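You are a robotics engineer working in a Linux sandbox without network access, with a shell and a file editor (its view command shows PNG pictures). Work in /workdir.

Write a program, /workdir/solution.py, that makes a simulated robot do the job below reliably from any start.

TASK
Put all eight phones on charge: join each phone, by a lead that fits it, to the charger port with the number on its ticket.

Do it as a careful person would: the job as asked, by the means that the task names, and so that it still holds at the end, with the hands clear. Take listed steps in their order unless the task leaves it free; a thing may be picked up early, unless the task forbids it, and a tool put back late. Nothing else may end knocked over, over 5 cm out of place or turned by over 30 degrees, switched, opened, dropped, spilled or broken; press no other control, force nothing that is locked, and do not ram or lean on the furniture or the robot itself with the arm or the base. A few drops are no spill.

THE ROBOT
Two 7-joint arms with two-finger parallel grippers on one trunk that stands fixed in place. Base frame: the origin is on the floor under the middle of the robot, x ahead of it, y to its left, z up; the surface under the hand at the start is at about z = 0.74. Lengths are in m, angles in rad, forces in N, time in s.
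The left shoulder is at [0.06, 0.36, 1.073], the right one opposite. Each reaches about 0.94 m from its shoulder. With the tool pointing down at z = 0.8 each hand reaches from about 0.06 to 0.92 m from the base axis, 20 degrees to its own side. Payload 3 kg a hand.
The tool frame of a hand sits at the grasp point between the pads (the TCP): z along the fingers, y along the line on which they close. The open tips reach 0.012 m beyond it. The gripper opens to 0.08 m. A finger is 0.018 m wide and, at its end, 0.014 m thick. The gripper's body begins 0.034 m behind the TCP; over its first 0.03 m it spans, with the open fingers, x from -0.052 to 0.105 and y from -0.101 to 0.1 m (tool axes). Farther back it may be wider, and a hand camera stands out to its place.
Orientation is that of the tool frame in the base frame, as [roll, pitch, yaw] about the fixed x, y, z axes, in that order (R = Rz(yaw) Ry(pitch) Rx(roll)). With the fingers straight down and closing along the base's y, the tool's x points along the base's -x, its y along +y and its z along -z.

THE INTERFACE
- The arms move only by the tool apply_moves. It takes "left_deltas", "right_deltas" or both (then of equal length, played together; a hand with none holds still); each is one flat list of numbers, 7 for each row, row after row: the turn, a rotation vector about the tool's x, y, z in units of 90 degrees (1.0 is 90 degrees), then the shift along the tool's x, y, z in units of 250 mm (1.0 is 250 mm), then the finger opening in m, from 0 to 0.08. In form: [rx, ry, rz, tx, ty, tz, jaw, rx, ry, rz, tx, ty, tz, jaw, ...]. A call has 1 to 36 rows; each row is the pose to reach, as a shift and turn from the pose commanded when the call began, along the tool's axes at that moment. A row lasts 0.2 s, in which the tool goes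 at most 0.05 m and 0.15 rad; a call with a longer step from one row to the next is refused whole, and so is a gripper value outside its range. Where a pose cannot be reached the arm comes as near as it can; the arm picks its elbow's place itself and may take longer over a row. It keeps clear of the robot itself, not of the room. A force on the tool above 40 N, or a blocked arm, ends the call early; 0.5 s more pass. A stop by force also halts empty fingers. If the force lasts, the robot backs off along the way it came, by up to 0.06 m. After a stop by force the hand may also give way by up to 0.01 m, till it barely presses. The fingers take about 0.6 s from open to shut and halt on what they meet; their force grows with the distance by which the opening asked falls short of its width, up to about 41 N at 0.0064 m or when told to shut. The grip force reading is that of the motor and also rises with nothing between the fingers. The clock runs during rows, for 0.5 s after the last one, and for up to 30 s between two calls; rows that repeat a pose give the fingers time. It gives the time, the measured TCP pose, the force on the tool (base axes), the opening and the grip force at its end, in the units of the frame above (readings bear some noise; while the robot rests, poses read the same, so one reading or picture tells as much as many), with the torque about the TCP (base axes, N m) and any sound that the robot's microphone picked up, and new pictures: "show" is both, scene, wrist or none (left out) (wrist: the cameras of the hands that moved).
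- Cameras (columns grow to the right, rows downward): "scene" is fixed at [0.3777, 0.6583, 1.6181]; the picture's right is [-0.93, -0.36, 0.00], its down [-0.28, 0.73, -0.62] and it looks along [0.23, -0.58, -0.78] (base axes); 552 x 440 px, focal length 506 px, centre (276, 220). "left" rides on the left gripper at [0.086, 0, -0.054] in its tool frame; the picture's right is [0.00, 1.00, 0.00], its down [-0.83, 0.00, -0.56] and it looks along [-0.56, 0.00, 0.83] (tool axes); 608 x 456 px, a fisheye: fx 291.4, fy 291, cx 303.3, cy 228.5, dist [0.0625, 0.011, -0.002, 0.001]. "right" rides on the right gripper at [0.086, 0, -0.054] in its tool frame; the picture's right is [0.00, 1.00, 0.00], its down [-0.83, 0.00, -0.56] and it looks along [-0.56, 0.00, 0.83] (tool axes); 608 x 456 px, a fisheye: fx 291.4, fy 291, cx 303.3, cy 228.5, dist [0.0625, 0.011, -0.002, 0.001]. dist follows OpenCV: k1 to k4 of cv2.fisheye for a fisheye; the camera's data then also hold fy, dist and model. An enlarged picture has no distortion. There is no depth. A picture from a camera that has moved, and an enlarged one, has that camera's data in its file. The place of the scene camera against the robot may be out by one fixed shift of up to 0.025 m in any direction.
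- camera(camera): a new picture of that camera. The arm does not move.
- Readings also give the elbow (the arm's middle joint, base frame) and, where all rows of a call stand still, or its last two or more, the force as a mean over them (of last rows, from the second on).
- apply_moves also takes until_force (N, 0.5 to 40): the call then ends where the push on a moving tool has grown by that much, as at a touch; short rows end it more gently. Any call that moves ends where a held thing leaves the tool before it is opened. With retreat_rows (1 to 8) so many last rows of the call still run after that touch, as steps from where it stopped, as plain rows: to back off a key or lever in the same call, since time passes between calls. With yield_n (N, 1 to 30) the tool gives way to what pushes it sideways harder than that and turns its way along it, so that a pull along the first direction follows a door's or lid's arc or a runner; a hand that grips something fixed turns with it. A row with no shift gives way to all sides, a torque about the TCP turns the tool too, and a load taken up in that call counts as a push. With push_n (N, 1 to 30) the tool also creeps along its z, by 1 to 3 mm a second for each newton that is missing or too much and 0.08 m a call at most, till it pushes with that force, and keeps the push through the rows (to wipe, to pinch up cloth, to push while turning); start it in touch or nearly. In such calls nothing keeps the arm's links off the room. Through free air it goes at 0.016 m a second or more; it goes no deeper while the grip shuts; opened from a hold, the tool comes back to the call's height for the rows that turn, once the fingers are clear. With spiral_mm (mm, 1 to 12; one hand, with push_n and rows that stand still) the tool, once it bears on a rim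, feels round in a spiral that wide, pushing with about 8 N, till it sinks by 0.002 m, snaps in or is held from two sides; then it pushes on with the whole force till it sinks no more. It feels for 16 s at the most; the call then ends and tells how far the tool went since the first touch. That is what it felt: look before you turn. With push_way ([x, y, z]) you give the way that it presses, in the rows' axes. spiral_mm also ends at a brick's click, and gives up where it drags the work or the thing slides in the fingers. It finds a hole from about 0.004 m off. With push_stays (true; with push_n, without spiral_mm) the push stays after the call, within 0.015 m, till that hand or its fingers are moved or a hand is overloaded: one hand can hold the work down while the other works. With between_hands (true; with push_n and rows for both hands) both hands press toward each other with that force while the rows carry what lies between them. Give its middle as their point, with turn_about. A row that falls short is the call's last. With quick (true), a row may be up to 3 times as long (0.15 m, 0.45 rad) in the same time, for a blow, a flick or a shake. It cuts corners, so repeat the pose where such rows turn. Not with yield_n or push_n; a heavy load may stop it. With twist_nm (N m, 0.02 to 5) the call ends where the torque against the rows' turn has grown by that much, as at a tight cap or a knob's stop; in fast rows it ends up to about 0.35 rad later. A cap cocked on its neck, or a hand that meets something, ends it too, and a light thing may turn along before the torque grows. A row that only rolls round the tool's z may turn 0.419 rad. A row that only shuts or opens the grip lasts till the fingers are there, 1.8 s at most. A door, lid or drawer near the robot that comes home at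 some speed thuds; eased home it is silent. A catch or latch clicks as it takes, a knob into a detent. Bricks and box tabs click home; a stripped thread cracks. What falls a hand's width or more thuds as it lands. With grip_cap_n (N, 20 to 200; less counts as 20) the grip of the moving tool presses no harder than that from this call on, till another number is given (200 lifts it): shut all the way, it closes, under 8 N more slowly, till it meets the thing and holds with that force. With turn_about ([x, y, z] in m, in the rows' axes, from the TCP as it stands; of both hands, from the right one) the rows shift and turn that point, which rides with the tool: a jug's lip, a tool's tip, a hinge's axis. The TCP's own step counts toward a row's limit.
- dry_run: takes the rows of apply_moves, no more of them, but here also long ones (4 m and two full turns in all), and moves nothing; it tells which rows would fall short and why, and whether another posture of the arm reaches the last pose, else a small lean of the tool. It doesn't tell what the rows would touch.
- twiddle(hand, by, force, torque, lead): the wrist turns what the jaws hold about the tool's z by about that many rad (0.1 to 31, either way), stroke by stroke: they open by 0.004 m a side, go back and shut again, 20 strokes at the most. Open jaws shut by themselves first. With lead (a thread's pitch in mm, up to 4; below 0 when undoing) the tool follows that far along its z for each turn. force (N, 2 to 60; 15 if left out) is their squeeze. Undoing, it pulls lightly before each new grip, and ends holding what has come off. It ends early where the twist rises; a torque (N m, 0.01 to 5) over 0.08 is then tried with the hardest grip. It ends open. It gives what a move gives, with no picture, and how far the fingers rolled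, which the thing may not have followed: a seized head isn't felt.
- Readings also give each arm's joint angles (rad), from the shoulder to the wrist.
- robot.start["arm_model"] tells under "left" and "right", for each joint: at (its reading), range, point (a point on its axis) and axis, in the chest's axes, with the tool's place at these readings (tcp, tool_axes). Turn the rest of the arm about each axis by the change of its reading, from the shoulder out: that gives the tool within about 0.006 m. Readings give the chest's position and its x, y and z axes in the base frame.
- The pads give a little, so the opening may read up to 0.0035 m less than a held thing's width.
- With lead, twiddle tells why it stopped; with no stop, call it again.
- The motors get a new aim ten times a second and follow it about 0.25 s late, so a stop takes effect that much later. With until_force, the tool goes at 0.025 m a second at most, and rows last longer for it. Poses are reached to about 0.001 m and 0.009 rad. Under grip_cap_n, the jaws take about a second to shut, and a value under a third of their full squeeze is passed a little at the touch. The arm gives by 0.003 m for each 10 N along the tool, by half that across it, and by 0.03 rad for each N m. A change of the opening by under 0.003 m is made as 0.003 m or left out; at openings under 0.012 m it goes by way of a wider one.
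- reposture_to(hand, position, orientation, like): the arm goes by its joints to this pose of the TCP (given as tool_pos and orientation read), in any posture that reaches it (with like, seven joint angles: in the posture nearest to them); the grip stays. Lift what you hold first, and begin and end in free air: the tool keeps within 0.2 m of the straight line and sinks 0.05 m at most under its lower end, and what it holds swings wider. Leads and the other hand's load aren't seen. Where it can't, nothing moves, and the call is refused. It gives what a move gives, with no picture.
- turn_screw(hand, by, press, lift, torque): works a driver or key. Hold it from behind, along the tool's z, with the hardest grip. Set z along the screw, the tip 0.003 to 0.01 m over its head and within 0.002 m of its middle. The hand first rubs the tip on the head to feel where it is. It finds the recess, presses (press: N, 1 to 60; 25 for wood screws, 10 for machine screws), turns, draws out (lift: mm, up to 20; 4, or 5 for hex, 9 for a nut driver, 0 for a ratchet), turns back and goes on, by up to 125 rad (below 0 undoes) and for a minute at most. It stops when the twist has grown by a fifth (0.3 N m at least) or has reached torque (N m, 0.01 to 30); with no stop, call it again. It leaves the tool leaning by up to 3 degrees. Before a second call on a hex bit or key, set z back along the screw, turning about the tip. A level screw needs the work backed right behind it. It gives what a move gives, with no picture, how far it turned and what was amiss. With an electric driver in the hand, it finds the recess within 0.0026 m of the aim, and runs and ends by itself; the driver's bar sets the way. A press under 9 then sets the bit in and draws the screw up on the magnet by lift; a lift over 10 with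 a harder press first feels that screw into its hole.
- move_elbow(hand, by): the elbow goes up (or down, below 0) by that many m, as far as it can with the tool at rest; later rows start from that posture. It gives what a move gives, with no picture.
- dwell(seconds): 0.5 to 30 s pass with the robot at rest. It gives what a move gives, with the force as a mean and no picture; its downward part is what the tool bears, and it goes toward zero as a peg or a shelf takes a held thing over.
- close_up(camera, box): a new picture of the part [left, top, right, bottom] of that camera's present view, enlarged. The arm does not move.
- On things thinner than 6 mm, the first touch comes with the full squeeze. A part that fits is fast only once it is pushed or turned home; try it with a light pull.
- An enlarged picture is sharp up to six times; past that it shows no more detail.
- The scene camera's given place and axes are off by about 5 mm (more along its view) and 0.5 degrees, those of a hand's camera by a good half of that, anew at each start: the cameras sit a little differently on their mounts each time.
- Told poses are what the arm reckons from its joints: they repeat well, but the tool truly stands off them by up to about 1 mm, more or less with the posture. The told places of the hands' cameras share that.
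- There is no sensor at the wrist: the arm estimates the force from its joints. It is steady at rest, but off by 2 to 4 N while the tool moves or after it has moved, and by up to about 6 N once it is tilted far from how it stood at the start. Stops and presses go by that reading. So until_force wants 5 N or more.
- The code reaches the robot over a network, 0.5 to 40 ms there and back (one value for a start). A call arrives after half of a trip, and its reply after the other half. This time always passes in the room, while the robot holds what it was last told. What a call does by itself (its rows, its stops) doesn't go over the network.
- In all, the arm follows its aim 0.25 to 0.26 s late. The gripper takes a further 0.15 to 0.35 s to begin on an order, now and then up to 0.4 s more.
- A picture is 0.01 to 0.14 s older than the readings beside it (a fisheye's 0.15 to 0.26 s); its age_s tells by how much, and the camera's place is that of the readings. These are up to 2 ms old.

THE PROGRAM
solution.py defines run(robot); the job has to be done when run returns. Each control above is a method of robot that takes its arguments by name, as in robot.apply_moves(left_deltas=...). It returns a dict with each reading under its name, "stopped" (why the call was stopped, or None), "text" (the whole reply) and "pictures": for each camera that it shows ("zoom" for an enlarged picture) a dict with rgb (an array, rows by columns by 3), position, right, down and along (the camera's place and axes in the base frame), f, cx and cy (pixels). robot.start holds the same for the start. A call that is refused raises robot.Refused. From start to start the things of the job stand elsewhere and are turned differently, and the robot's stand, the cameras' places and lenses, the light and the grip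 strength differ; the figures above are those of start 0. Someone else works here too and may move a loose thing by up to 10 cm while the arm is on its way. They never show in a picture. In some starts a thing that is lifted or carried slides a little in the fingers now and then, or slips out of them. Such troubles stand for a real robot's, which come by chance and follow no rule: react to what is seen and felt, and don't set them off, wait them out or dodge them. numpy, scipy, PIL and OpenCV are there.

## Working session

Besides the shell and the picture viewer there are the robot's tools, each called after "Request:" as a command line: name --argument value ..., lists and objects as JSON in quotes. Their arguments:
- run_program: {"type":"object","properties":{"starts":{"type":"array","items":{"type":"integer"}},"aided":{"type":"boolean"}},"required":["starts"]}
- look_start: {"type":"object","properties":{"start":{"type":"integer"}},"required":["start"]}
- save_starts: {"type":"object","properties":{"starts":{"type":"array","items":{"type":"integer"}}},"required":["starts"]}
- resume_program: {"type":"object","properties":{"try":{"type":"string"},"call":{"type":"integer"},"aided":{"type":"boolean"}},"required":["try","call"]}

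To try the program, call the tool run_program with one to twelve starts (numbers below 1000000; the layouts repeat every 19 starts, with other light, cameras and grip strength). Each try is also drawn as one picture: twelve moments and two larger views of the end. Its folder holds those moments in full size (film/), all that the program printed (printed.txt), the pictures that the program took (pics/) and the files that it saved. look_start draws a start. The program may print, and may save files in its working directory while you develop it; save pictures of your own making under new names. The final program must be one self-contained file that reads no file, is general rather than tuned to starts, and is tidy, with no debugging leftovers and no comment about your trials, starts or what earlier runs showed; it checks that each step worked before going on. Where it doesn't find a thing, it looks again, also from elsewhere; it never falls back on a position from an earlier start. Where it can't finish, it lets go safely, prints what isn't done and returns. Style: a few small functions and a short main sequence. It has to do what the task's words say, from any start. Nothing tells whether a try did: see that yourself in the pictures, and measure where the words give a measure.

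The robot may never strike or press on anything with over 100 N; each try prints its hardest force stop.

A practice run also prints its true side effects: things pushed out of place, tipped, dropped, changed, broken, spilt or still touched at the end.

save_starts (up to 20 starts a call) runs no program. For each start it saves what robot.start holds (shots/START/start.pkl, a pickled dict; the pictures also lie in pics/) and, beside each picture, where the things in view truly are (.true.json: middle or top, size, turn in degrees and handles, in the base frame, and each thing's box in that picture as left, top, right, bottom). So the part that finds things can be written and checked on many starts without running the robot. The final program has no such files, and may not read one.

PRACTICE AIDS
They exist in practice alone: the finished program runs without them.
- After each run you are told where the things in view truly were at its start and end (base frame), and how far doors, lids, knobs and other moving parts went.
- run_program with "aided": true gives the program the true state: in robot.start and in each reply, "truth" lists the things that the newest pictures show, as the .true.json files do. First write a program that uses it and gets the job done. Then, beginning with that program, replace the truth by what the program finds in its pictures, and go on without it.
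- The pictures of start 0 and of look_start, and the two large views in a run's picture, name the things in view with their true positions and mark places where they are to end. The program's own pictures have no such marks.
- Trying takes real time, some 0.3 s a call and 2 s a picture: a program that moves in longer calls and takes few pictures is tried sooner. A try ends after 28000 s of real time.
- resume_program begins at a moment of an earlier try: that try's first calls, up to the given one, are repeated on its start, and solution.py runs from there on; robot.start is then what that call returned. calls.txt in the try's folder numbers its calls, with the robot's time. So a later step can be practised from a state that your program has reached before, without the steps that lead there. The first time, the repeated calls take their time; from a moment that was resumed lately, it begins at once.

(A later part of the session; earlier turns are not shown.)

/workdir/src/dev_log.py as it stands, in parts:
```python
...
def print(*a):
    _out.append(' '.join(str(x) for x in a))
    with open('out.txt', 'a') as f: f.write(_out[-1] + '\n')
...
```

View /workdir/view/t.png

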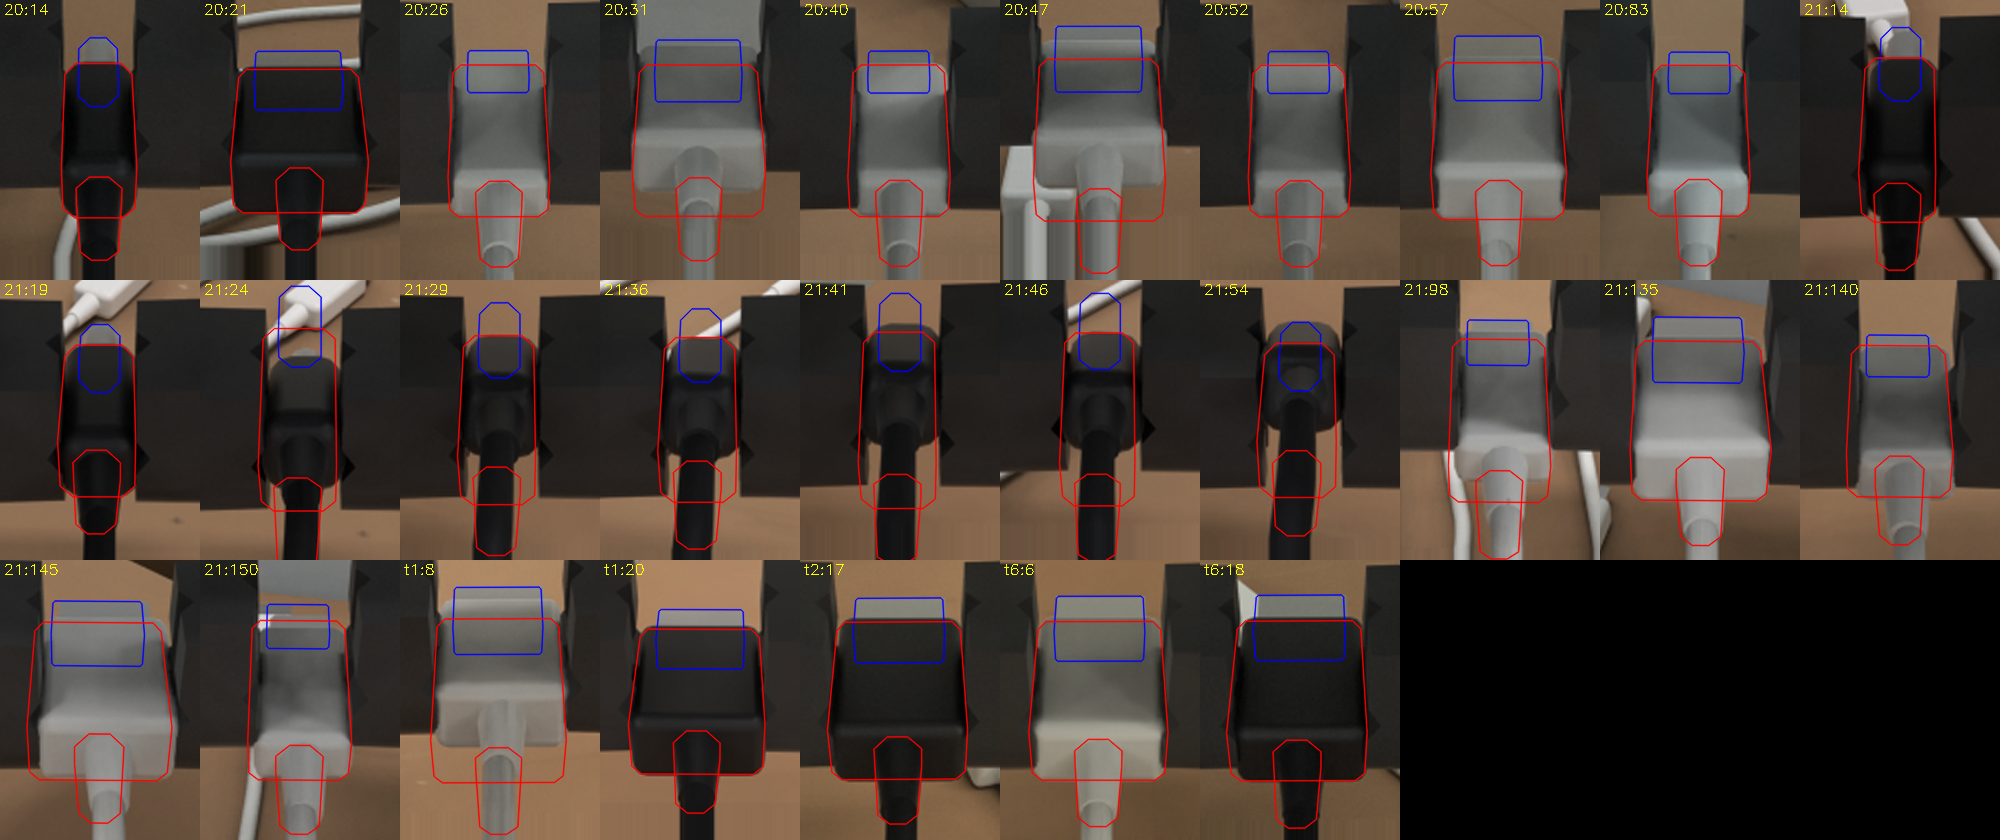

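```bash
cd /workdir
grep -h '^phone' runs/017_start*/out.txt runs/015_start*/out.txt | python -c "
import sys,re,collections,numpy as np
D=collections.defaultdict(list)
for l in sys.stdin:
    v=[float(x) for x in re.findall(r'-?\d+\.\d*',l)]; D[l.split()[1]].append(v)
np.set_printoptions(precision=4,suppress=True,linewidth=150)
for k in sorted(D):
    a=np.array(D[k]); print(k,len(a),'min',a.min(0),'max',a.max(0))
"; grep -h '^push' runs/017_start*/out.txt | cut -c1-100; grep -h 'port \[' runs/017_start*/out.txt | cut -c1-60
```

```text
1 12 min [0.     0.0434 0.0285 0.69   0.09  ] max [0.     0.0445 0.0296 0.86   0.17  ]
2 12 min [0.1    0.0433 0.0807 0.     0.09  ] max [0.1    0.044  0.0832 0.22   0.33  ]
3 12 min [0.     0.1312 0.0288 0.78   0.22  ] max [0.     0.1325 0.0301 0.93   0.24  ]
4 12 min [0.1    0.1312 0.0786 0.34   0.05  ] max [0.1    0.1322 0.0801 0.56   0.14  ]
5 11 min [ 0.1    -0.1324  0.0787  0.42    0.1   ] max [ 0.1    -0.1312  0.0797  0.62    0.19  ]
6 11 min [ 0.     -0.0446  0.0311  0.09    0.49  ] max [ 0.     -0.0437  0.032   0.14    0.62  ]
7 11 min [ 0.1    -0.0444  0.0782  0.31    0.02  ] max [ 0.1    -0.0431  0.0803  0.64    0.14  ]
8 11 min [ 0.     -0.1327  0.0282  0.77    0.25  ] max [ 0.     -0.1317  0.0296  1.14    0.34  ]
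push True [ 0.0082 -0.0001  0.0004] [-3.4974 -2.3039  1.8   ] ['heard: snap']
push True [ 0.0087 -0.0009 -0.0003] [-3.9999 -0.1045  0.    ] ['heard: snap']
push True [0.0081 0.     0.0001] [-3.6064 -2.29   -0.6   ] ['heard: snap']
push True [ 0.0096 -0.0008  0.0001] [-1.0045 -1.5972  0.5   ] ['heard: snap']
push True [ 0.0094  0.0005 -0.    ] [-3.7027  0.889   0.4   ] ['heard: snap']
push True [ 0.008  -0.0003 -0.0006] [-4.9018 -1.6948  0.7   ] ['heard: snap']
push True [ 0.0078 -0.001   0.0001] [-3.6989  1.004   0.4   ] ['heard: snap']
push True [ 0.0084  0.0007 -0.0001] [-2.599   0.3082 -0.2   ] ['heard: snap']
push True [ 0.0078 -0.     -0.0003] [-1.1997  0.1038 -1.    ] ['heard: snap']
push True [ 0.0075 -0.0006 -0.0005] [-0.6932  2.3021  0.9   ] ['heard: snap']
push True [ 0.0067 -0.0011 -0.0001] [-3.6077 -2.5893 -0.3   ] ['heard: snap']
push True [ 0.0075  0.0002 -0.0004] [-4.8998  0.2052 -1.    ] ['heard: snap']
push True [ 0.0089 -0.0002  0.0001] [-0.4998  0.2005 -0.4   ] ['heard: snap']
push True [0.0084 0.0007 0.0003] [-2.      0.0038  0.    ] ['heard: snap']
push True [ 0.0088  0.0005 -0.0002] [-4.997   1.6095  3.1   ] ['heard: snap']
#7 port [ 0.      0.0002 -0.0003] 0.41 [-0.0096 -0.0006 -0.0
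#19 port [ 0.      0.0003 -0.0008] 0.27 [-0.0094  0.0003 -0.
#9 port [ 0.     -0.0005 -0.0012] 0.53 [-0.0085 -0.0002 -0.0
#21 port [ 0.     -0.0009  0.0004] 0.22 [-0.0094  0.0003 -0.
#18 port [ 0.      0.     -0.0001] 0.48 [-0.0099 -0.0004 -0.
#11 port [ 0.     -0.0007 -0.0003] 0.44 [-0.0091 -0.0002 -0.
#23 port [ 0.     -0.0004 -0.0001] 0.25 [-0.0096  0.0004 -0.
#7 port [ 0.     -0.0006 -0.0001] 0.44 [-0.0094 -0.0003 -0.0
#21 port [ 0.     -0.0014  0.0006] 0.19 [-0.0096  0.0003 -0.
#7 port [ 0.      0.     -0.0034] 0.28 [-0.0085  0.0005  0.0
#19 port [ 0.     -0.0001 -0.0048] 0.17 [-0.0089 -0.0003 -0.
#7 port [ 0.     -0.0004 -0.0004] 0.52 [-0.0094 -0.0001 -0.0
#19 port [ 0.     -0.0003 -0.0003] 0.29 [-0.0084 -0.0002  0.
#7 port [ 0.     -0.0001 -0.001 ] 0.38 [-0.0086  0.0004 -0.0
#19 port [ 0.     -0.0002 -0.0012] 0.56 [-0.0087  0.0005 -0.
```

```bash
cd /workdir && ls && cat mk.sh && wc -l src/*.py && cat src/a_core.py src/b_rack.py
```

```text
ba0.pkl
ba0.py
cal_all.pkl
cal_all.py
d17.py
dclose.py
dedge.py
dev.py
dfit.py
dfit2.py
dhand.py
dleads.py
dover.py
dpair.py
dplugs.py
dtest.py
dv.py
ik.py
load.py
mk.sh
ortho0.py
pano.py
pics
ports0.py
ports1.py
runs
shots
show.py
solution.py
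src
src_v1
start0
tile.py
view
cd /workdir; cat src/[a-h]_*.py src/dev_log.py src/dev_main.py $1 > solution.py; python -c "import solution"
  179 src/a_core.py
  183 src/b_rack.py
  126 src/c_plugs.py
  153 src/d_leads.py
   38 src/dev_log.py
   16 src/dev_main.py
  133 src/e_plan.py
   49 src/explore_base.py
  194 src/f_hands.py
  119 src/g_job.py
   69 src/x_exp1.py
   16 src/x_exp2.py
   29 src/x_exp3.py
   14 src/x_exp4.py
   12 src/x_exp5.py
   12 src/x_exp6.py
   30 src/x_exp7.py
   18 src/x_exp8.py
   55 src/x_help.py
   36 src/x_survey.py
 1481 total
"""Put eight phones on charge: join each one to the charger port that its ticket names."""
from collections import namedtuple
from itertools import combinations, product

import numpy as np
import cv2
from scipy import ndimage
from scipy.optimize import least_squares, linear_sum_assignment, minimize
from scipy.spatial import cKDTree
from scipy.spatial.transform import Rotation

UP = np.array([0.0, 0.0, 1.0])
TABLE_Z = 0.74
FINGER_TIP = 0.012      # how far the fingers reach beyond the TCP


class Failed(Exception):
    """A step did not work."""


# ---------------------------------------------------------------- geometry

def turn(yaw=0.0, pitch=0.0, roll=0.0):
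    """Axes of a thing that heads along yaw, with its nose raised by pitch."""
    return Rotation.from_euler('xyz', [roll, -pitch, yaw]).as_matrix()


def tool_axes(yaw=0.0, pitch=0.0, roll=0.0):
    """Fingers down, camera looking along yaw; pitch leans the finger tips that way."""
    return turn(yaw, pitch, roll) @ np.diag([-1.0, 1.0, -1.0])


def wrap(angle):
    return (angle + np.pi) % (2 * np.pi) - np.pi


def plane(origin, down, across, rows, cols):
    """A grid of points in space: origin + rows * down + cols * across."""
    return (np.asarray(origin) + np.multiply.outer(rows, down)[:, None]
            + np.multiply.outer(cols, across)[None])


def span(half, step):
    n = round(half / step)
    return np.arange(-n, n + 1) * step


def peak(score):
    """Row and column of the highest score, to a fraction of a cell."""
    index = np.unravel_index(np.argmax(score), score.shape)
    place = np.array(index, float)
    for axis, i in enumerate(index):
        if 0 < i < score.shape[axis] - 1:
            a, b, c = np.moveaxis(score, axis, -1)[index[:axis] + index[axis + 1:]][i - 1:i + 2]
            place[axis] += 0.5 * (a - c) / min(a - 2 * b + c, -1e-9)
    return place


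# ---------------------------------------------------------------- cameras and arms

class View:
    """An enlarged (pinhole) picture of a hand's camera, with the mount's error taken out."""

    def __init__(self, picture, arm):
        self.rgb = np.ascontiguousarray(picture['rgb'])
        self.f = float(picture['f'])
        self.centre = np.array([picture['cx'], picture['cy']]) - 0.5
        self.told_pos, self.told_axes = arm.camera_pose(picture)
        self.correct(arm.mount_error)

    def correct(self, mount_error):
        self.pos = self.told_pos + self.told_axes @ mount_error[:3]
        self.axes = self.told_axes @ Rotation.from_rotvec(mount_error[3:]).as_matrix()

    def project(self, points):
        local = (points - self.pos) @ self.axes
        return local[..., :2] / np.maximum(local[..., 2:], 1e-6) * self.f + self.centre

    def inset(self, points):
        """How many pixels inside the picture's border points show."""
        pixels = self.project(points)
        return np.minimum(pixels, np.array(self.rgb.shape[1::-1]) - 1 - pixels).min(axis=-1)

    def sees(self, points, margin=0):
        return self.inset(points) >= margin

    def sample(self, grid):
        """The colours seen at a grid of points in space."""
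        pixels = self.project(grid).astype(np.float32)
        return cv2.remap(self.rgb, pixels[..., 0], pixels[..., 1], cv2.INTER_LINEAR,
                         borderMode=cv2.BORDER_REPLICATE).astype(np.float32)


class Arm:
    """One arm with its gripper and camera. Poses are in the frame set by use_frame, at first the base frame."""

    def __init__(self, robot, name):
        self.robot, self.name, self.side = robot, name, 1 if name == 'left' else -1
        self.reply, self.lens = robot.start, robot.start['pictures'][name]
        self.jaw, self.sounds = 0.08, []
        self.use_frame(np.zeros(3), np.eye(3))
        pos, axes = self.camera_pose(self.lens)
        self.mount_pos, self.mount_axes = self.axes.T @ (pos - self.pos), self.axes.T @ axes
        self.mount_error = np.zeros(6)

    def use_frame(self, origin, axes):
        self.origin, self.frame = origin, axes
        self.read(self.reply)

    def camera_pose(self, picture):
        axes = Rotation.from_matrix(np.array([picture['right'], picture['down'], picture['along']], float).T)
        return (picture['position'] - self.origin) @ self.frame, self.frame.T @ axes.as_matrix()

    def read(self, reply):
        self.reply = reply
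        self.pos = (reply[self.name + '_tool_pos'] - self.origin) @ self.frame
        self.axes = self.frame.T @ Rotation.from_euler('xyz', reply[self.name + '_orientation']).as_matrix()
        self.force = reply[self.name + '_force'] @ self.frame
        self.width = reply[self.name + '_width']
        return reply

    def play(self, rows, **options):
        """Run rows of (turn, shift), given in the frame's axes from the present pose."""
        flat = [[*(self.axes.T @ spin / (np.pi / 2)), *(self.axes.T @ shift / 0.25), self.jaw] for spin, shift in rows]
        reply = self.robot.apply_moves(**{self.name + '_deltas': np.ravel(flat).tolist()}, **options)
        self.sounds += [line for line in reply['text'].splitlines() if line.startswith('heard')]
        return self.read(reply)

    def shift(self, by, spin=np.zeros(3), step=0.04, rest=0, **options):
        """Go straight by a shift and a turn, at most step m a row; rest rows stand still at the end."""
        by = np.asarray(by, float)
        count = int(max(np.linalg.norm(by) / step, np.linalg.norm(spin) / 0.13)) + 1
        parts = (count + rest - 1) // 36 + 1
        for part in range(parts):
            n = -(-count // parts)
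            shares = [(i + 1) / n / parts for i in range(n)] + [1 / parts] * (rest if part == parts - 1 else 0)
            reply = self.play([(spin * s, by * s) for s in shares[:36]], **options)
            if reply['stopped']:
                break
        return reply

    def move(self, pos, axes=None, **options):
        spin = np.zeros(3) if axes is None else Rotation.from_matrix(axes @ self.axes.T).as_rotvec()
        return self.shift(pos - self.pos, spin, **options)

    def go(self, pos, axes=None, **options):
        """Move through free air, and fail unless the hand gets there."""
        reply = self.move(np.asarray(pos, float), axes, **options)
        turned = 0 if axes is None else Rotation.from_matrix(axes @ self.axes.T).magnitude()
        if reply['stopped'] or np.linalg.norm(self.pos - pos) > 0.01 or turned > 0.1:
            raise Failed(f'the {self.name} hand did not get to {np.round(pos, 3)}: {reply["stopped"] or "out of reach"}')

    def heard(self, sound):
        """Whether this sound has come since it was last asked for."""
        count, self.sounds = len(self.sounds), [line for line in self.sounds if sound not in line]
        return len(self.sounds) < count

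    def grip(self, opening):
        self.jaw = float(opening)
        return self.shift(np.zeros(3), rest=3)

    def pixels(self, points):
        """Where points lie in the hand camera's present fisheye view."""
        local = (points - self.pos - self.axes @ self.mount_pos) @ (self.axes @ self.mount_axes)
        radius = np.maximum(np.hypot(local[:, 0], local[:, 1]), 1e-9)
        angle = np.arctan2(radius, local[:, 2])
        bent = angle * np.polyval([*self.lens['dist'][::-1], 1.0], angle ** 2)
        return local[:, :2] * (bent / radius)[:, None] * self.lens['f'] + [self.lens['cx'], self.lens['cy']]

    def look(self, points, margin=0.0):
        """An enlarged picture that takes in these points, with a margin in m round them."""
        corners = margin * np.vstack([np.eye(3), -np.eye(3)])
        pixels = self.pixels((np.reshape(points, (-1, 1, 3)) + corners).reshape(-1, 3))
        size = np.array(self.lens['rgb'].shape[1::-1])
        low = np.clip(pixels.min(0), 0, size - 40)
        high = np.clip(pixels.max(0), low + 40, size)
        reply = self.robot.close_up(camera=self.name, box=[*low.tolist(), *high.tolist()])
        return View(reply['pictures']['zoom'], self)


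# ---------------------------------------------------------------- the rack

# Rack frame: origin on the table under the middle of the lower row of phone ports, x into the ports.
SLOTS = np.array([[x, y, z] for x, z in ((0.0, 0.024), (0.1, 0.074)) for y in (0.132, 0.044, -0.044, -0.132)])
TICKET_AT = np.array([0.0365, 0.0, 0.0115])     # from a slot's floor under the port
PORT_HEIGHTS = {'C': 0.0053, 'round': 0.0077}   # over a slot's floor
PORT_SIZES = {'C': (0.0099, 0.0037), 'round': (0.0069, 0.0069), 'A': (0.0127, 0.0052)}
CHARGER_PORTS = np.array([[0.222, 0.112 - 0.032 * i, 0.136] for i in range(8)])
DIGITS = """
..###..  .#####.  .#####.  ...###.  .#####.  ..####.  #######  .#####.
#####..  ###.###  ###.###  ...###.  ###....  .##.###  ....###  ###.###
#..##..  ##...##  .#...##  ..####.  ##.....  ##.....  ....##.  ##...##
...##..  ....###  ....##.  .##.##.  ######.  ##.##..  ....##.  .##.##.
...##..  ...###.  ..####.  .#..##.  ###.###  #######  ...##..  .#####.
...##..  ..###..  .....##  ##..##.  .....##  ##...##  ..##...  ##...##
...##..  .##....  ##...##  #######  .....##  ##...##  ..##...  ##...##
..###..  #######  ###.###  ....##.  ###.###  .##.###  ..##...  ###.###
#######  #######  .#####.  ....##.  .#####.  ..####.  .###...  .#####.
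"""


def ticket_colour(rgb):
    """High on the pale yellow of a ticket."""
    pale = np.minimum(rgb[..., 0], rgb[..., 1])
    return pale * np.clip((pale - rgb[..., 2]) / (0.12 * pale + 1) + 0.3, 0.2, 1) * np.clip(rgb[..., 2] / (0.5 * pale + 1), 0, 1)


def find_rack(view):
    """The rack's origin and yaw, roughly, from the two rows of tickets; None if they don't show."""
    step = 0.003
    xs, ys = np.arange(0.2, 0.95, step), np.arange(-0.55, 0.55, step)
    tickets = SLOTS + TICKET_AT
    maps = {}
    for z in set(tickets[:, 2]):
        grid = plane([0, 0, TABLE_Z + z], [1, 0, 0], [0, 1, 0], xs, ys)
        colour = ticket_colour(view.sample(grid)) * view.sees(grid)
        maps[z] = np.sqrt(np.maximum(cv2.blur(colour, (13, 13)) - cv2.blur(colour, (21, 21)), 0))
    best = (0, None, None)
    for yaw in span(0.3, 0.03):
        total = sum(ndimage.shift(maps[z], -(turn(yaw) @ [x, y, 0])[:2] / step, order=0) for x, y, z in tickets)
        if total.max() > best[0]:
            row, col = peak(total)
            best = (total.max(), np.array([xs[0] + row * step, ys[0] + col * step, TABLE_Z]), yaw)
    return best


def ticket_corners(view, middle):
    """The corners of the ticket near middle, on the level of middle; None if it isn't plainly seen."""
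    step = 0.0005
    grid = plane(middle, [1, 0, 0], [0, 1, 0], span(0.04, step), span(0.04, step))
    colour = ticket_colour(view.sample(grid))
    paper = colour > 0.6 * np.percentile(colour[50:110, 50:110], 80)
    labels, _ = ndimage.label(ndimage.binary_opening(ndimage.binary_fill_holes(paper), iterations=5))
    if not labels[80, 80]:
        return None
    box = cv2.boxPoints(cv2.minAreaRect(np.argwhere(labels == labels[80, 80]).astype(np.float32)))
    lines, offsets = [], span(4, 0.25)
    for a, b in zip(box, np.roll(box, -1, 0)):
        out = np.array([b[1] - a[1], a[0] - b[0]]) / np.linalg.norm(b - a)
        out *= np.sign(out @ (a - box.mean(0)))
        strip = plane(a, b - a, out, np.linspace(0.1, 0.9, 30), offsets)
        drop = -np.gradient(ndimage.map_coordinates(colour, strip.transpose(2, 0, 1), order=1), axis=1)
        drop = np.maximum(drop - 0.4 * drop.max(1, keepdims=True), 0) + 1e-9
        edge = strip[:, len(offsets) // 2] + np.outer(drop @ offsets / drop.sum(1), out)
        dx, dy, x, y = cv2.fitLine(edge.astype(np.float32), cv2.DIST_HUBER, 0.3, 0.01, 0.01).ravel()
        lines.append([-dy, dx, dy * x - dx * y])
    crossings = np.cross(lines, np.roll(lines, -1, 0))
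    local = (crossings[:, :2] / crossings[:, 2:] - 80) * step
    local = local[np.argsort(np.arctan2(*(local - local.mean(0)).T[::-1]))]
    corners = middle + np.c_[local, np.zeros(4)]
    sides = np.linalg.norm(local - np.roll(local, 1, 0), axis=1)
    return corners if np.all(abs(sides - 0.0415) < 0.004) and view.sees(corners, 3).all() else None


def fit_mounts(sightings):
    """Both cameras' mount errors and the tickets' corners, from (hand, view, ticket, corners) sightings."""
    hand, ticket = (np.array([s[i] for s in sightings]) for i in (0, 2))
    pos, axes = np.array([s[1].told_pos for s in sightings]), np.array([s[1].told_axes for s in sightings])
    rays = np.array([(s[3] - s[1].pos) @ s[1].axes for s in sightings])
    rays /= np.linalg.norm(rays, axis=2, keepdims=True)

    def misses(x):
        errors, corners = x[:12].reshape(2, 6), x[12:].reshape(8, 4, 3)
        local = (corners[ticket] - pos[:, None]) @ axes - errors[hand, None, :3]
        local = local @ Rotation.from_rotvec(errors[:, 3:]).as_matrix()[hand]
        return np.r_[np.cross(rays, local).ravel(), 0.03 * x[:12]]

    guess = [np.median([s[3] for s in sightings if s[2] == i], axis=0) for i in range(8)]
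    fit = least_squares(misses, np.r_[np.zeros(12), np.ravel(guess)], loss='soft_l1', f_scale=0.0002, x_scale=0.001)
    return fit.x[:12].reshape(2, 6), fit.x[12:].reshape(8, 4, 3)


def glyph(ink):
    """The largest mark in a picture, cut out and scaled for comparing."""
    labels, _ = ndimage.label(ink)
    rows, cols = np.nonzero(labels == np.argmax(np.bincount(labels[labels > 0])))
    mark = np.float32(ink[rows.min():rows.max() + 1, cols.min():cols.max() + 1])
    mark = cv2.GaussianBlur(cv2.resize(mark, (16, 24), interpolation=cv2.INTER_AREA), (0, 0), 1.0)
    return ((mark - mark.mean()) / np.linalg.norm(mark - mark.mean())).ravel()


def ticket_glyph(view, corners):
    up, left = (corners[1] + corners[2]) / 2 - corners.mean(0), (corners[2] + corners[3]) / 2 - corners.mean(0)
    grey = view.sample(plane(corners.mean(0), -up, -left, np.linspace(-0.55, 0.92, 74), span(0.7, 0.02))).mean(-1)
    return glyph(grey < np.mean(np.percentile(grey, [5, 90])))


def read_tickets(glyphs):
    """The numbers 1 to 8, shared out among the tickets' glyphs by their likeness."""
    drawn = np.array([[c == '#' for c in row] for row in DIGITS.split()]).reshape(9, 8, 7)
    digits = [glyph(np.kron(drawn[:, n], np.ones((4, 4))) > 0) for n in range(8)]
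    return linear_sum_assignment(np.array(glyphs) @ np.array(digits).T, maximize=True)[1] + 1


def find_port(view, guess, name):
    """The middle of a port of this kind on the upright face through guess, and how plainly it shows."""
    step, (width, height) = 0.0001, PORT_SIZES[name]
    face = np.log(view.sample(plane(guess, UP, [0, 1, 0], span(0.014, step), span(0.014, step))).min(-1) + 15)
    y, z = np.meshgrid(span(0.009, step), span(0.009, step))
    beside, above = abs(y) - width / 2, abs(z) - height / 2
    outside = np.hypot(y, z) - width / 2 if name == 'round' else np.maximum(beside, above)
    edge = outside * np.exp(-0.5 * (outside / 0.0003) ** 2)
    score = 1
    for side in ((beside > above) & (y > 0), (beside > above) & (y < 0), (beside <= above) & (z > 0), (beside <= above) & (z < 0)):
        bright, dark = np.maximum(edge * side, 0), np.maximum(-edge * side, 0)
        kernel = np.float32(bright / bright.sum() - dark / dark.sum())
        score = score * np.maximum(cv2.matchTemplate(face, kernel, cv2.TM_CCORR), 0) ** 0.25
    row, col = (peak(score) - 50) * step
    return guess + [0, col, row], score.max()


def park(arm):
    """Take the hand up and out to its own side."""
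    place = ([0.42, arm.side * 0.45, 1.1] - arm.origin) @ arm.frame
    if arm.pos[2] < place[2] - 0.12:
        arm.shift((place[2] - 0.1 - arm.pos[2]) * UP)
    arm.move(place, arm.frame.T @ tool_axes())


def locate_rack(arms):
    """Find the rack from above and make it the arms' frame."""
    left, right = arms
    park(right)
    for x, y, z in ((0.48, 0.0, 1.12), (0.42, 0.08, 1.2), (0.54, -0.05, 1.2)):
        left.move(np.array([x, y, z]), tool_axes(0, -0.15), rest=1)
        score, origin, yaw = find_rack(left.look([[0.33, 0.32, 0.78], [0.33, -0.38, 0.78], [0.8, 0.32, 0.8], [0.8, -0.38, 0.8]]))
        if score > 30:
            for arm in arms:
                arm.use_frame(origin, turn(yaw))
            return
    raise Failed('the rack of phones was not found')


def sight_tickets(arm):
    """Look at the tickets from several sides; gives (hand, view, ticket, corners) for each one plainly seen."""
    sightings = []
    for x, y, z, yaw, pitch, roll in ((0.08, 0.04, 0.24, 0, 0, 0), (0.06, 0.04, 0.22, -1.1, 0, 0), (0.06, 0.04, 0.22, 0, 0, 0.35),
                                      (0.06, 0, 0.22, 1, 0, 0), (0.03, 0.1, 0.17, 0, 0.2, 0), (0.06, 0.1, 0.2, 0, -0.25, -0.3)):
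        arm.move(np.array([x, arm.side * y, z]), tool_axes(arm.side * yaw, pitch, arm.side * roll), rest=2)
        view = arm.look(SLOTS + TICKET_AT, 0.03)
        for ticket, middle in enumerate(SLOTS + TICKET_AT):
            corners = ticket_corners(view, middle)
            if corners is not None:
                sightings.append((int(arm.side < 0), view, ticket, corners))
    park(arm)
    return sightings


def calibrate(arms):
    """Set both cameras and the rack's frame right by the tickets, and read the tickets' numbers."""
    sightings = sight_tickets(arms[0]) + sight_tickets(arms[1])
    if len({ticket for _, _, ticket, _ in sightings}) < 8:
        raise Failed('not all eight tickets were seen')
    errors, corners = fit_mounts(sightings)
    middles = corners.mean(1)
    skew = np.polyfit(middles[:, 1], (middles - SLOTS)[:, 0], 1)[0]
    offset = (middles - (SLOTS + TICKET_AT) @ turn(-skew).T).mean(0) * [1, 1, 0]
    for arm, error in zip(arms, errors):
        arm.mount_error = error
        arm.use_frame(arm.origin + arm.frame @ offset, arm.frame @ turn(-skew))
    return read_tickets([np.mean([ticket_glyph(view, seen) for _, view, i, seen in sightings if i == ticket], axis=0)
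                         for ticket in range(8)])
```

```bash
cd /workdir && cat src/c_plugs.py src/d_leads.py
```

```text
# ---------------------------------------------------------------- plugs on the table

Kind = namedtuple('Kind', 'name shade width height tip tip_width tip_height')
WHITE, BLACK, METAL = range(3)
KINDS = [Kind('A', WHITE, 0.016, 0.008, 0.009, 0.012, 0.0045), Kind('C', WHITE, 0.012, 0.007, 0.0066, 0.0083, 0.0025),
         Kind('A', BLACK, 0.016, 0.008, 0.009, 0.012, 0.0045), Kind('round', BLACK, 0.01, 0.01, 0.009, 0.0055, 0.0055)]
KINDS += [Kind(k.name, k.shade, k.height, k.width, k.tip, k.tip_height, k.tip_width) for k in KINDS[:3]]    # standing on edge
BODY, RELIEF = 0.012, 0.009     # half the length of a plug's body; the length of the sleeve behind it


class Plug:
    """A plug with the middle of its body at pos, pointing along heading."""
    phone = port = None     # set once it is plugged in

    def __init__(self, kind, x, y, heading):
        self.kind, self.heading, self.axes = kind, wrap(heading), turn(heading)
        self.pos = np.array([x, y, kind.height / 2])
        self.tail = self.pos - (BODY + RELIEF) * self.axes[:, 0]
        self.end, self.on_edge = int(kind.name != 'A'), kind.height > kind.width

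    def parts(self):
        """The shade and the corners of its cable's start, its sleeve, tip and body."""
        k = self.kind
        boxes = [(k.shade, -BODY - RELIEF - 0.008, -BODY, 0.003, 0.002), (k.shade, -BODY - RELIEF, -BODY, 0.005, 0.003),
                 (METAL, BODY, BODY + k.tip, k.tip_width, k.tip_height),
                 (k.shade, -BODY, BODY, k.width, k.height * (0.45 if k.name == 'round' else 0.8))]
        return [(shade, self.pos + np.array(list(product((a, b), (-w / 2, w / 2), (-h / 2, h / 2)))) @ self.axes.T)
                for shade, a, b, w, h in boxes]


def ramp(value, low, high):
    return np.clip((value - low) / (high - low), 0, 1)


class Map:
    """Pictures from one place laid out on the table's level, and what is white, black or metal there."""
    LEVEL = 0.003

    def __init__(self, views, low, high, step):
        self.eye, self.low, self.step = views[0].pos, np.array(low), step
        self.grid = plane([0, 0, self.LEVEL], [1, 0, 0], [0, 1, 0], *(np.arange(a, b, step) for a, b in zip(low, high)))
        weights = [np.float32(ramp(view.inset(self.grid), 0, 40))[..., None] for view in views]
        self.rgb = sum(view.sample(self.grid) * w for view, w in zip(views, weights)) / (sum(weights) + 1e-6)
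        smooth = cv2.GaussianBlur(self.rgb, (0, 0), 0.5) + 8
        top = (sum(weights)[..., 0] > 0) & on_table(self.grid)
        ratio = smooth / np.median(smooth[top], axis=0)
        tint = np.log(ratio[..., 2] / ratio[..., 0])
        wood = np.float32(top & (abs(tint) < 0.05))
        local = [cv2.blur(a, (round(0.08 / step),) * 2) + 0.01 for a in (wood * ratio[..., 1], wood)]
        self.light = light = ratio[..., 1] * local[1] / local[0]
        self.covered = np.maximum(ramp(tint - np.clip(0.22 * light, 0.14, 0.31), -0.08, 0.08), 1 - ramp(light, 0.4, 0.55))
        shades = [ramp(light, 1.0, 1.5), 1 - ramp(light, 0.75, 1.0), ramp(light, 0.65, 0.9) * (1 - 0.3 * ramp(light, 1.45, 1.8))]
        self.odds = np.float32(np.where(top, 2 * np.array(shades) * self.covered - 1, -0.3))

    def cells(self, points):
        """Where points in space show in the map, as row and column."""
        rays = points - self.eye
        return (self.eye[:2] + rays[..., :2] * (self.LEVEL - self.eye[2]) / rays[..., 2:] - self.low) / self.step

    def at(self, layer, places):
        """A layer's values at places on the table."""
        cells = np.clip(np.int32((places[..., :2] - self.low) / self.step + 0.5), 0, np.array(layer.shape) - 1)
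        return layer[cells[..., 0], cells[..., 1]]

    def fit(self, plug):
        """How well the map bears out this plug, in square cm."""
        parts = [(shade, self.cells(corners)) for shade, corners in plug.parts()]
        points = np.vstack([cells for _, cells in parts])
        low, high = np.int32(points.min(0)) - 1, np.int32(points.max(0)) + 3
        if np.any(low < 0) or np.any(high > self.light.shape):
            return -9.0
        fine = np.full((high - low) * 4, 3, np.uint8)
        for shade, cells in parts:
            cv2.fillConvexPoly(fine, cv2.convexHull(np.int32(((cells - low) * 4 + 1.5)[:, ::-1] * 16)), shade, shift=4)
        return sum(weight * np.sum(cv2.resize(np.float32(fine == shade), None, fx=0.25, fy=0.25, interpolation=cv2.INTER_AREA)
                                   * self.odds[shade, low[0]:high[0], low[1]:high[1]])
                   for shade, weight in ((plug.kind.shade, 1), (METAL, 2))) * (self.step * 100) ** 2

    def refine(self, plug):
        """The plug of this kind that fits the map best near the given one."""
        start, unit = np.array([*plug.pos[:2], plug.heading]), np.array([0.0015, 0.0015, 0.1])
        best = minimize(lambda x: -self.fit(Plug(plug.kind, *(start + x * unit))), np.zeros(3), method='Nelder-Mead',
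                        options={'initial_simplex': np.vstack([np.zeros(3), np.eye(3)]), 'xatol': 0.04, 'fatol': 1})
        plug = Plug(plug.kind, *(start + best.x * unit))
        plug.score = -best.fun
        return plug

    def guesses(self, shade, x, y, heading):
        """The plugs of each kind, pointing either way, that fit best near a place; the likeliest first."""
        return sorted((self.refine(Plug(kind, x, y, heading + flip)) for kind in KINDS if kind.shade == shade for flip in (0, np.pi)),
                      key=lambda plug: -plug.score)

    def sights(self):
        """The plugs that show in the map: for each a list of what it may be, the likeliest first."""
        shrink = round(0.0015 / self.step)
        step = shrink * self.step
        odds = [cv2.blur(layer, (shrink, shrink))[::shrink, ::shrink] for layer in self.odds]
        window = plane([0, 0], [1, 0], [0, 1], span(0.024, step), span(0.024, step))
        headings, found, kept = np.arange(36) * np.pi / 18, [], []
        for shade in (WHITE, BLACK):
            scores = []
            for heading in headings:
                along, across = np.moveaxis(window @ turn(heading)[:2, :2], -1, 0)
                masks = [(abs(along) < BODY) & (abs(across) < 0.005), (abs(along - BODY - 0.004) < 0.003) & (abs(across) < 0.003)]
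                scores.append(sum(weight * cv2.filter2D(odds[layer], -1, np.float32(mask / mask.sum()))
                                  for layer, mask, weight in zip((shade, METAL), masks, (1, 0.5))))
            best, which = np.max(scores, axis=0), np.argmax(scores, axis=0)
            for row, col in np.argwhere((best > 0.3) & (best == ndimage.maximum_filter(best, 9))):
                x, y = self.low + np.array([row, col]) * step
                if x < -0.04 or abs(y) > 0.175:
                    found.append(self.guesses(shade, x, y, headings[which[row, col]]))
        for guesses in sorted(found, key=lambda guesses: -guesses[0].score):
            best = guesses[0]
            if best.score > 2 and all(np.any(abs((best.pos - other.pos) @ other.axes) > [0.022, 0.007, 1]) for other, *_ in kept):
                unlike = {}
                for plug in guesses:
                    unlike.setdefault((plug.end, abs(wrap(plug.heading - best.heading)) > 1), plug)
                kept.append([plug for plug in unlike.values() if plug.score > best.score - 1])
        return kept


def on_table(points, margin=0.0):
    """Whether points lie over the table's free top."""
    x, y = points[..., 0], abs(points[..., 1])
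    return (x > -0.116 + margin) & (x < 0.293 - margin) & (y < 0.485 - margin) & ((y > 0.19 + margin) | (x < -0.006 - margin))

# ---------------------------------------------------------------- leads on the table

LEAD_LENGTH, STRIDE = 0.434, 0.005
Lead = namedtuple('Lead', 'plugs path shade')   # from end 0 (the charger's) to end 1; a plug out of sight is None
Front = namedtuple('Front', 'places headings costs parents')


class Tracer:
    """Follows the cables of one shade through a map."""
    BENDS = np.array([0, 0.06, -0.06, 0.14, -0.14, 0.25, -0.25, 0.4, -0.4, 0.6, -0.6, 0.85, -0.85])

    def __init__(self, scene, shade):
        self.scene = scene
        sigma = 0.0012 / scene.step
        bright = np.log(scene.light) * (1 if shade == WHITE else -1)
        self.layers = [ndimage.gaussian_filter(bright, sigma, order) * sigma ** sum(order)
                       for order in ((1, 0), (0, 1), (2, 0), (1, 1), (0, 2))]
        self.layers.append(np.where(on_table(scene.grid), ramp(scene.odds[shade], -0.8, 0.4), 0.85))

    def likeness(self, places, headings):
        """From 0 to 1: how much a cable seems to run through these places along these headings."""
        x, y, xx, xy, yy, shade = (self.scene.at(layer, places) for layer in self.layers)
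        u, v = -np.sin(headings), np.cos(headings)
        across, along = xx * u * u + 2 * xy * u * v + yy * v * v, xx * v * v - 2 * xy * u * v + yy * u * u
        ridge = ramp(-across - 0.7 * abs(x * u + y * v) - 0.5 * abs(along), 0, 0.15) ** 0.5
        return np.maximum(ridge, 0.4 * (shade > 0.9)) * shade

    def follow(self, plug):
        """The likeliest courses of the cable that leaves a plug, stride by stride, the cheapest first."""
        fronts = [Front(plug.tail[None, :2], np.array([plug.heading + np.pi]), np.zeros(1), [0])]
        while len(fronts) * STRIDE < 0.8 * LEAD_LENGTH:
            last = fronts[-1]
            parents = np.repeat(np.arange(len(last.costs)), len(self.BENDS))
            headings = (last.headings[:, None] + self.BENDS).ravel()
            strides = STRIDE * np.c_[np.cos(headings), np.sin(headings)]
            places = last.places[parents] + strides
            seen = (self.likeness(places, headings) + self.likeness(places - strides / 2, headings)) / 2
            costs = (last.costs[:, None] + 2.5 * self.BENDS ** 2).ravel() + 1 - seen
            order = np.argsort(costs)[:4000]
            cells = np.round(np.c_[places[order] / 0.0015, headings[order] / 0.2]) @ [1e6, 1e3, 1]
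            keep = order[np.sort(np.unique(cells, return_index=True)[1])[:500]]
            fronts.append(Front(places[keep], headings[keep], costs[keep], parents[keep]))
        return fronts


def course(fronts, count, index):
    path = []
    for front in fronts[count::-1]:
        path.append(front.places[index])
        index = front.parents[index]
    return np.array(path[::-1])


def join(first, second):
    """The cost and path of the best whole cable made of a course from each end; a stretch may be out of sight."""
    whole, best = round(LEAD_LENGTH / STRIDE), (99, 0, 0, 0, 0)
    for i, missing in product(range(10, len(first), 2), (-2, -1, 0, 1, 2, 3, 6, 12, 20, 30)):
        j = whole - i - missing
        if not 0 < j < len(second):
            continue
        a, b = (Front(*(part[:40] for part in front)) for front in (first[i], second[j]))
        gap = (b.places[None] - a.places[:, None]) @ [1, 1j] * np.exp(-1j * a.headings)[:, None]
        if missing > 3:
            fault = missing + 3 + ramp(abs(gap) - missing * STRIDE, -0.005, 0.1) * 200
        else:
            fault = ((gap.imag / 0.002) ** 2 + (gap.real / 0.004) ** 2 + 2.5 * wrap(b.headings - a.headings[:, None] - np.pi) ** 2
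                     + np.log1p(((gap.real - missing * STRIDE) / 0.005) ** 2) * 2)
        total = a.costs[:, None] + b.costs + fault
        best = min(best, (total.min(), i, j, *np.unravel_index(total.argmin(), total.shape)))
    cost, i, j, m, n = best
    return cost, np.vstack([course(first, i, m), course(second, j, n)[::-1]])


def leave_table(fronts):
    """The cost and path of the best course that runs on to the rack or over an edge."""
    totals = [front.costs + 99 * on_table(front.places, -0.01) - 0.05 * count for count, front in enumerate(fronts)]
    count = int(np.argmin([total.min() for total in totals]))
    return min(totals[count].min(), 20), course(fronts, count, totals[count].argmin())


def pair_cost(a, b, former):
    """Two plugs more likely belong together if they lie side by side, or if they did at the last look."""
    def same(old, new):
        return old and (old.port is new.port is not None or np.linalg.norm(old.pos - new.pos) < 0.01)
    return (min(np.linalg.norm(a.pos - b.pos) / 0.05 + abs(wrap(a.heading - b.heading)), 4)
            - 8 * any(same(lead.plugs[0], a) and same(lead.plugs[1], b) for lead in former))


def lead_offers(scene, shade, sights, former):
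    """Each way to make a lead of one or two of the plugs seen, as (cost, the sights that it uses, lead)."""
    tracer = Tracer(scene, shade)
    index = {plug: i for i, sight in enumerate(sights) for plug in sight if plug.kind.shade == shade}
    fronts = {plug: tracer.follow(plug) for plug in index}
    loose = {plug: leave_table(fronts[plug]) for plug in index}
    offers = [(20 + cost * (not plug.phone) - 8 * plug.score, {index[plug]}, Lead((None, plug), path[::-1], shade) if plug.end
               else Lead((plug, None), path, shade)) for plug, (cost, path) in loose.items()]
    for a, b in product(index, index):
        if a.end < b.end and index[a] != index[b] and not (a.phone and b.phone):
            cost, path = join(fronts[a], fronts[b])
            for plug, other, way in ((a, b, 1), (b, a, -1)):
                if other.phone and 22 + loose[plug][0] < cost:
                    cost, path = 22 + loose[plug][0], loose[plug][1][::way]
            offers.append((cost + pair_cost(a, b, former) - 8 * (a.score + b.score), {index[a], index[b]}, Lead((a, b), path, shade)))
    return offers


def cheapest(offers, free):
    """The cost and leads of the cheapest set of offers that uses no sight twice."""
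    if not free:
        return 0, []
    choices = [cheapest(offers, free - {min(free)})]
    for cost, used, lead in offers:
        if min(free) in used and used <= free:
            rest, leads = cheapest(offers, free - used)
            choices.append((cost + rest, [lead] + leads))
    return min(choices, key=lambda choice: choice[0])


def find_leads(scene, sights, former):
    """Pair the plugs up by their cables."""
    offers = [lead_offers(scene, shade, sights, former) for shade in (WHITE, BLACK)]
    scene.offers = offers  # dev
    return [lead for some in offers for lead in cheapest(some, {i for _, used, _ in some for i in used})[1]]


def spine(lead, step=0.0005):
    """Closely spaced points along a lead, through the bodies of its plugs."""
    first, last = ([(plug.pos + 0.009 * plug.axes[:, 0])[:2]] if plug and not plug.phone else [] for plug in lead.plugs)
    path = np.vstack([*first, lead.path, *last])
    reach = np.r_[0, np.cumsum(np.linalg.norm(np.diff(path, axis=0), axis=1))]
    return np.column_stack([np.interp(np.arange(0, max(reach[-1], 3 * step), step), reach, part) for part in path.T])


def burdens(scene, leads):
    """How often each lead passes under another: the lower cable's sheen is broken at a crossing."""
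    spines, breaks = [spine(lead) for lead in leads], []
    for lead, points in zip(leads, spines):
        ahead = np.gradient(ndimage.gaussian_filter1d(points, 4, axis=0, mode='nearest'), axis=0)
        aside = ahead[:, ::-1] * [1, -1] / np.linalg.norm(ahead, axis=1, keepdims=True)
        sheen = np.log([scene.at(scene.light, points + aside * by) for by in span(0.0005, 0.0005)])
        sheen = sheen.max(0) if lead.shade == WHITE else -sheen.min(0)
        breaks.append(ndimage.grey_closing(sheen, 60) - sheen)
    under = np.zeros(len(leads))
    for i, j in combinations(range(len(leads)), 2):
        gaps, nearest = cKDTree(spines[j]).query(spines[i])
        for (zone,) in ndimage.find_objects(ndimage.label(gaps < 0.004)[0]):
            if gaps[zone].min() < 0.001:
                middle, half = zone.start + gaps[zone].argmin(), (zone.stop - zone.start) // 2 + 4
                mine, other = (breaks[k][max(at - half, 0):at + half + 1].max() for k, at in ((i, middle), (j, nearest[middle])))
                share = ramp(np.log((mine + 0.01) / (other + 0.01)), -0.5, 0.5)
                under[[i, j]] += share, 1 - share
    return under
```

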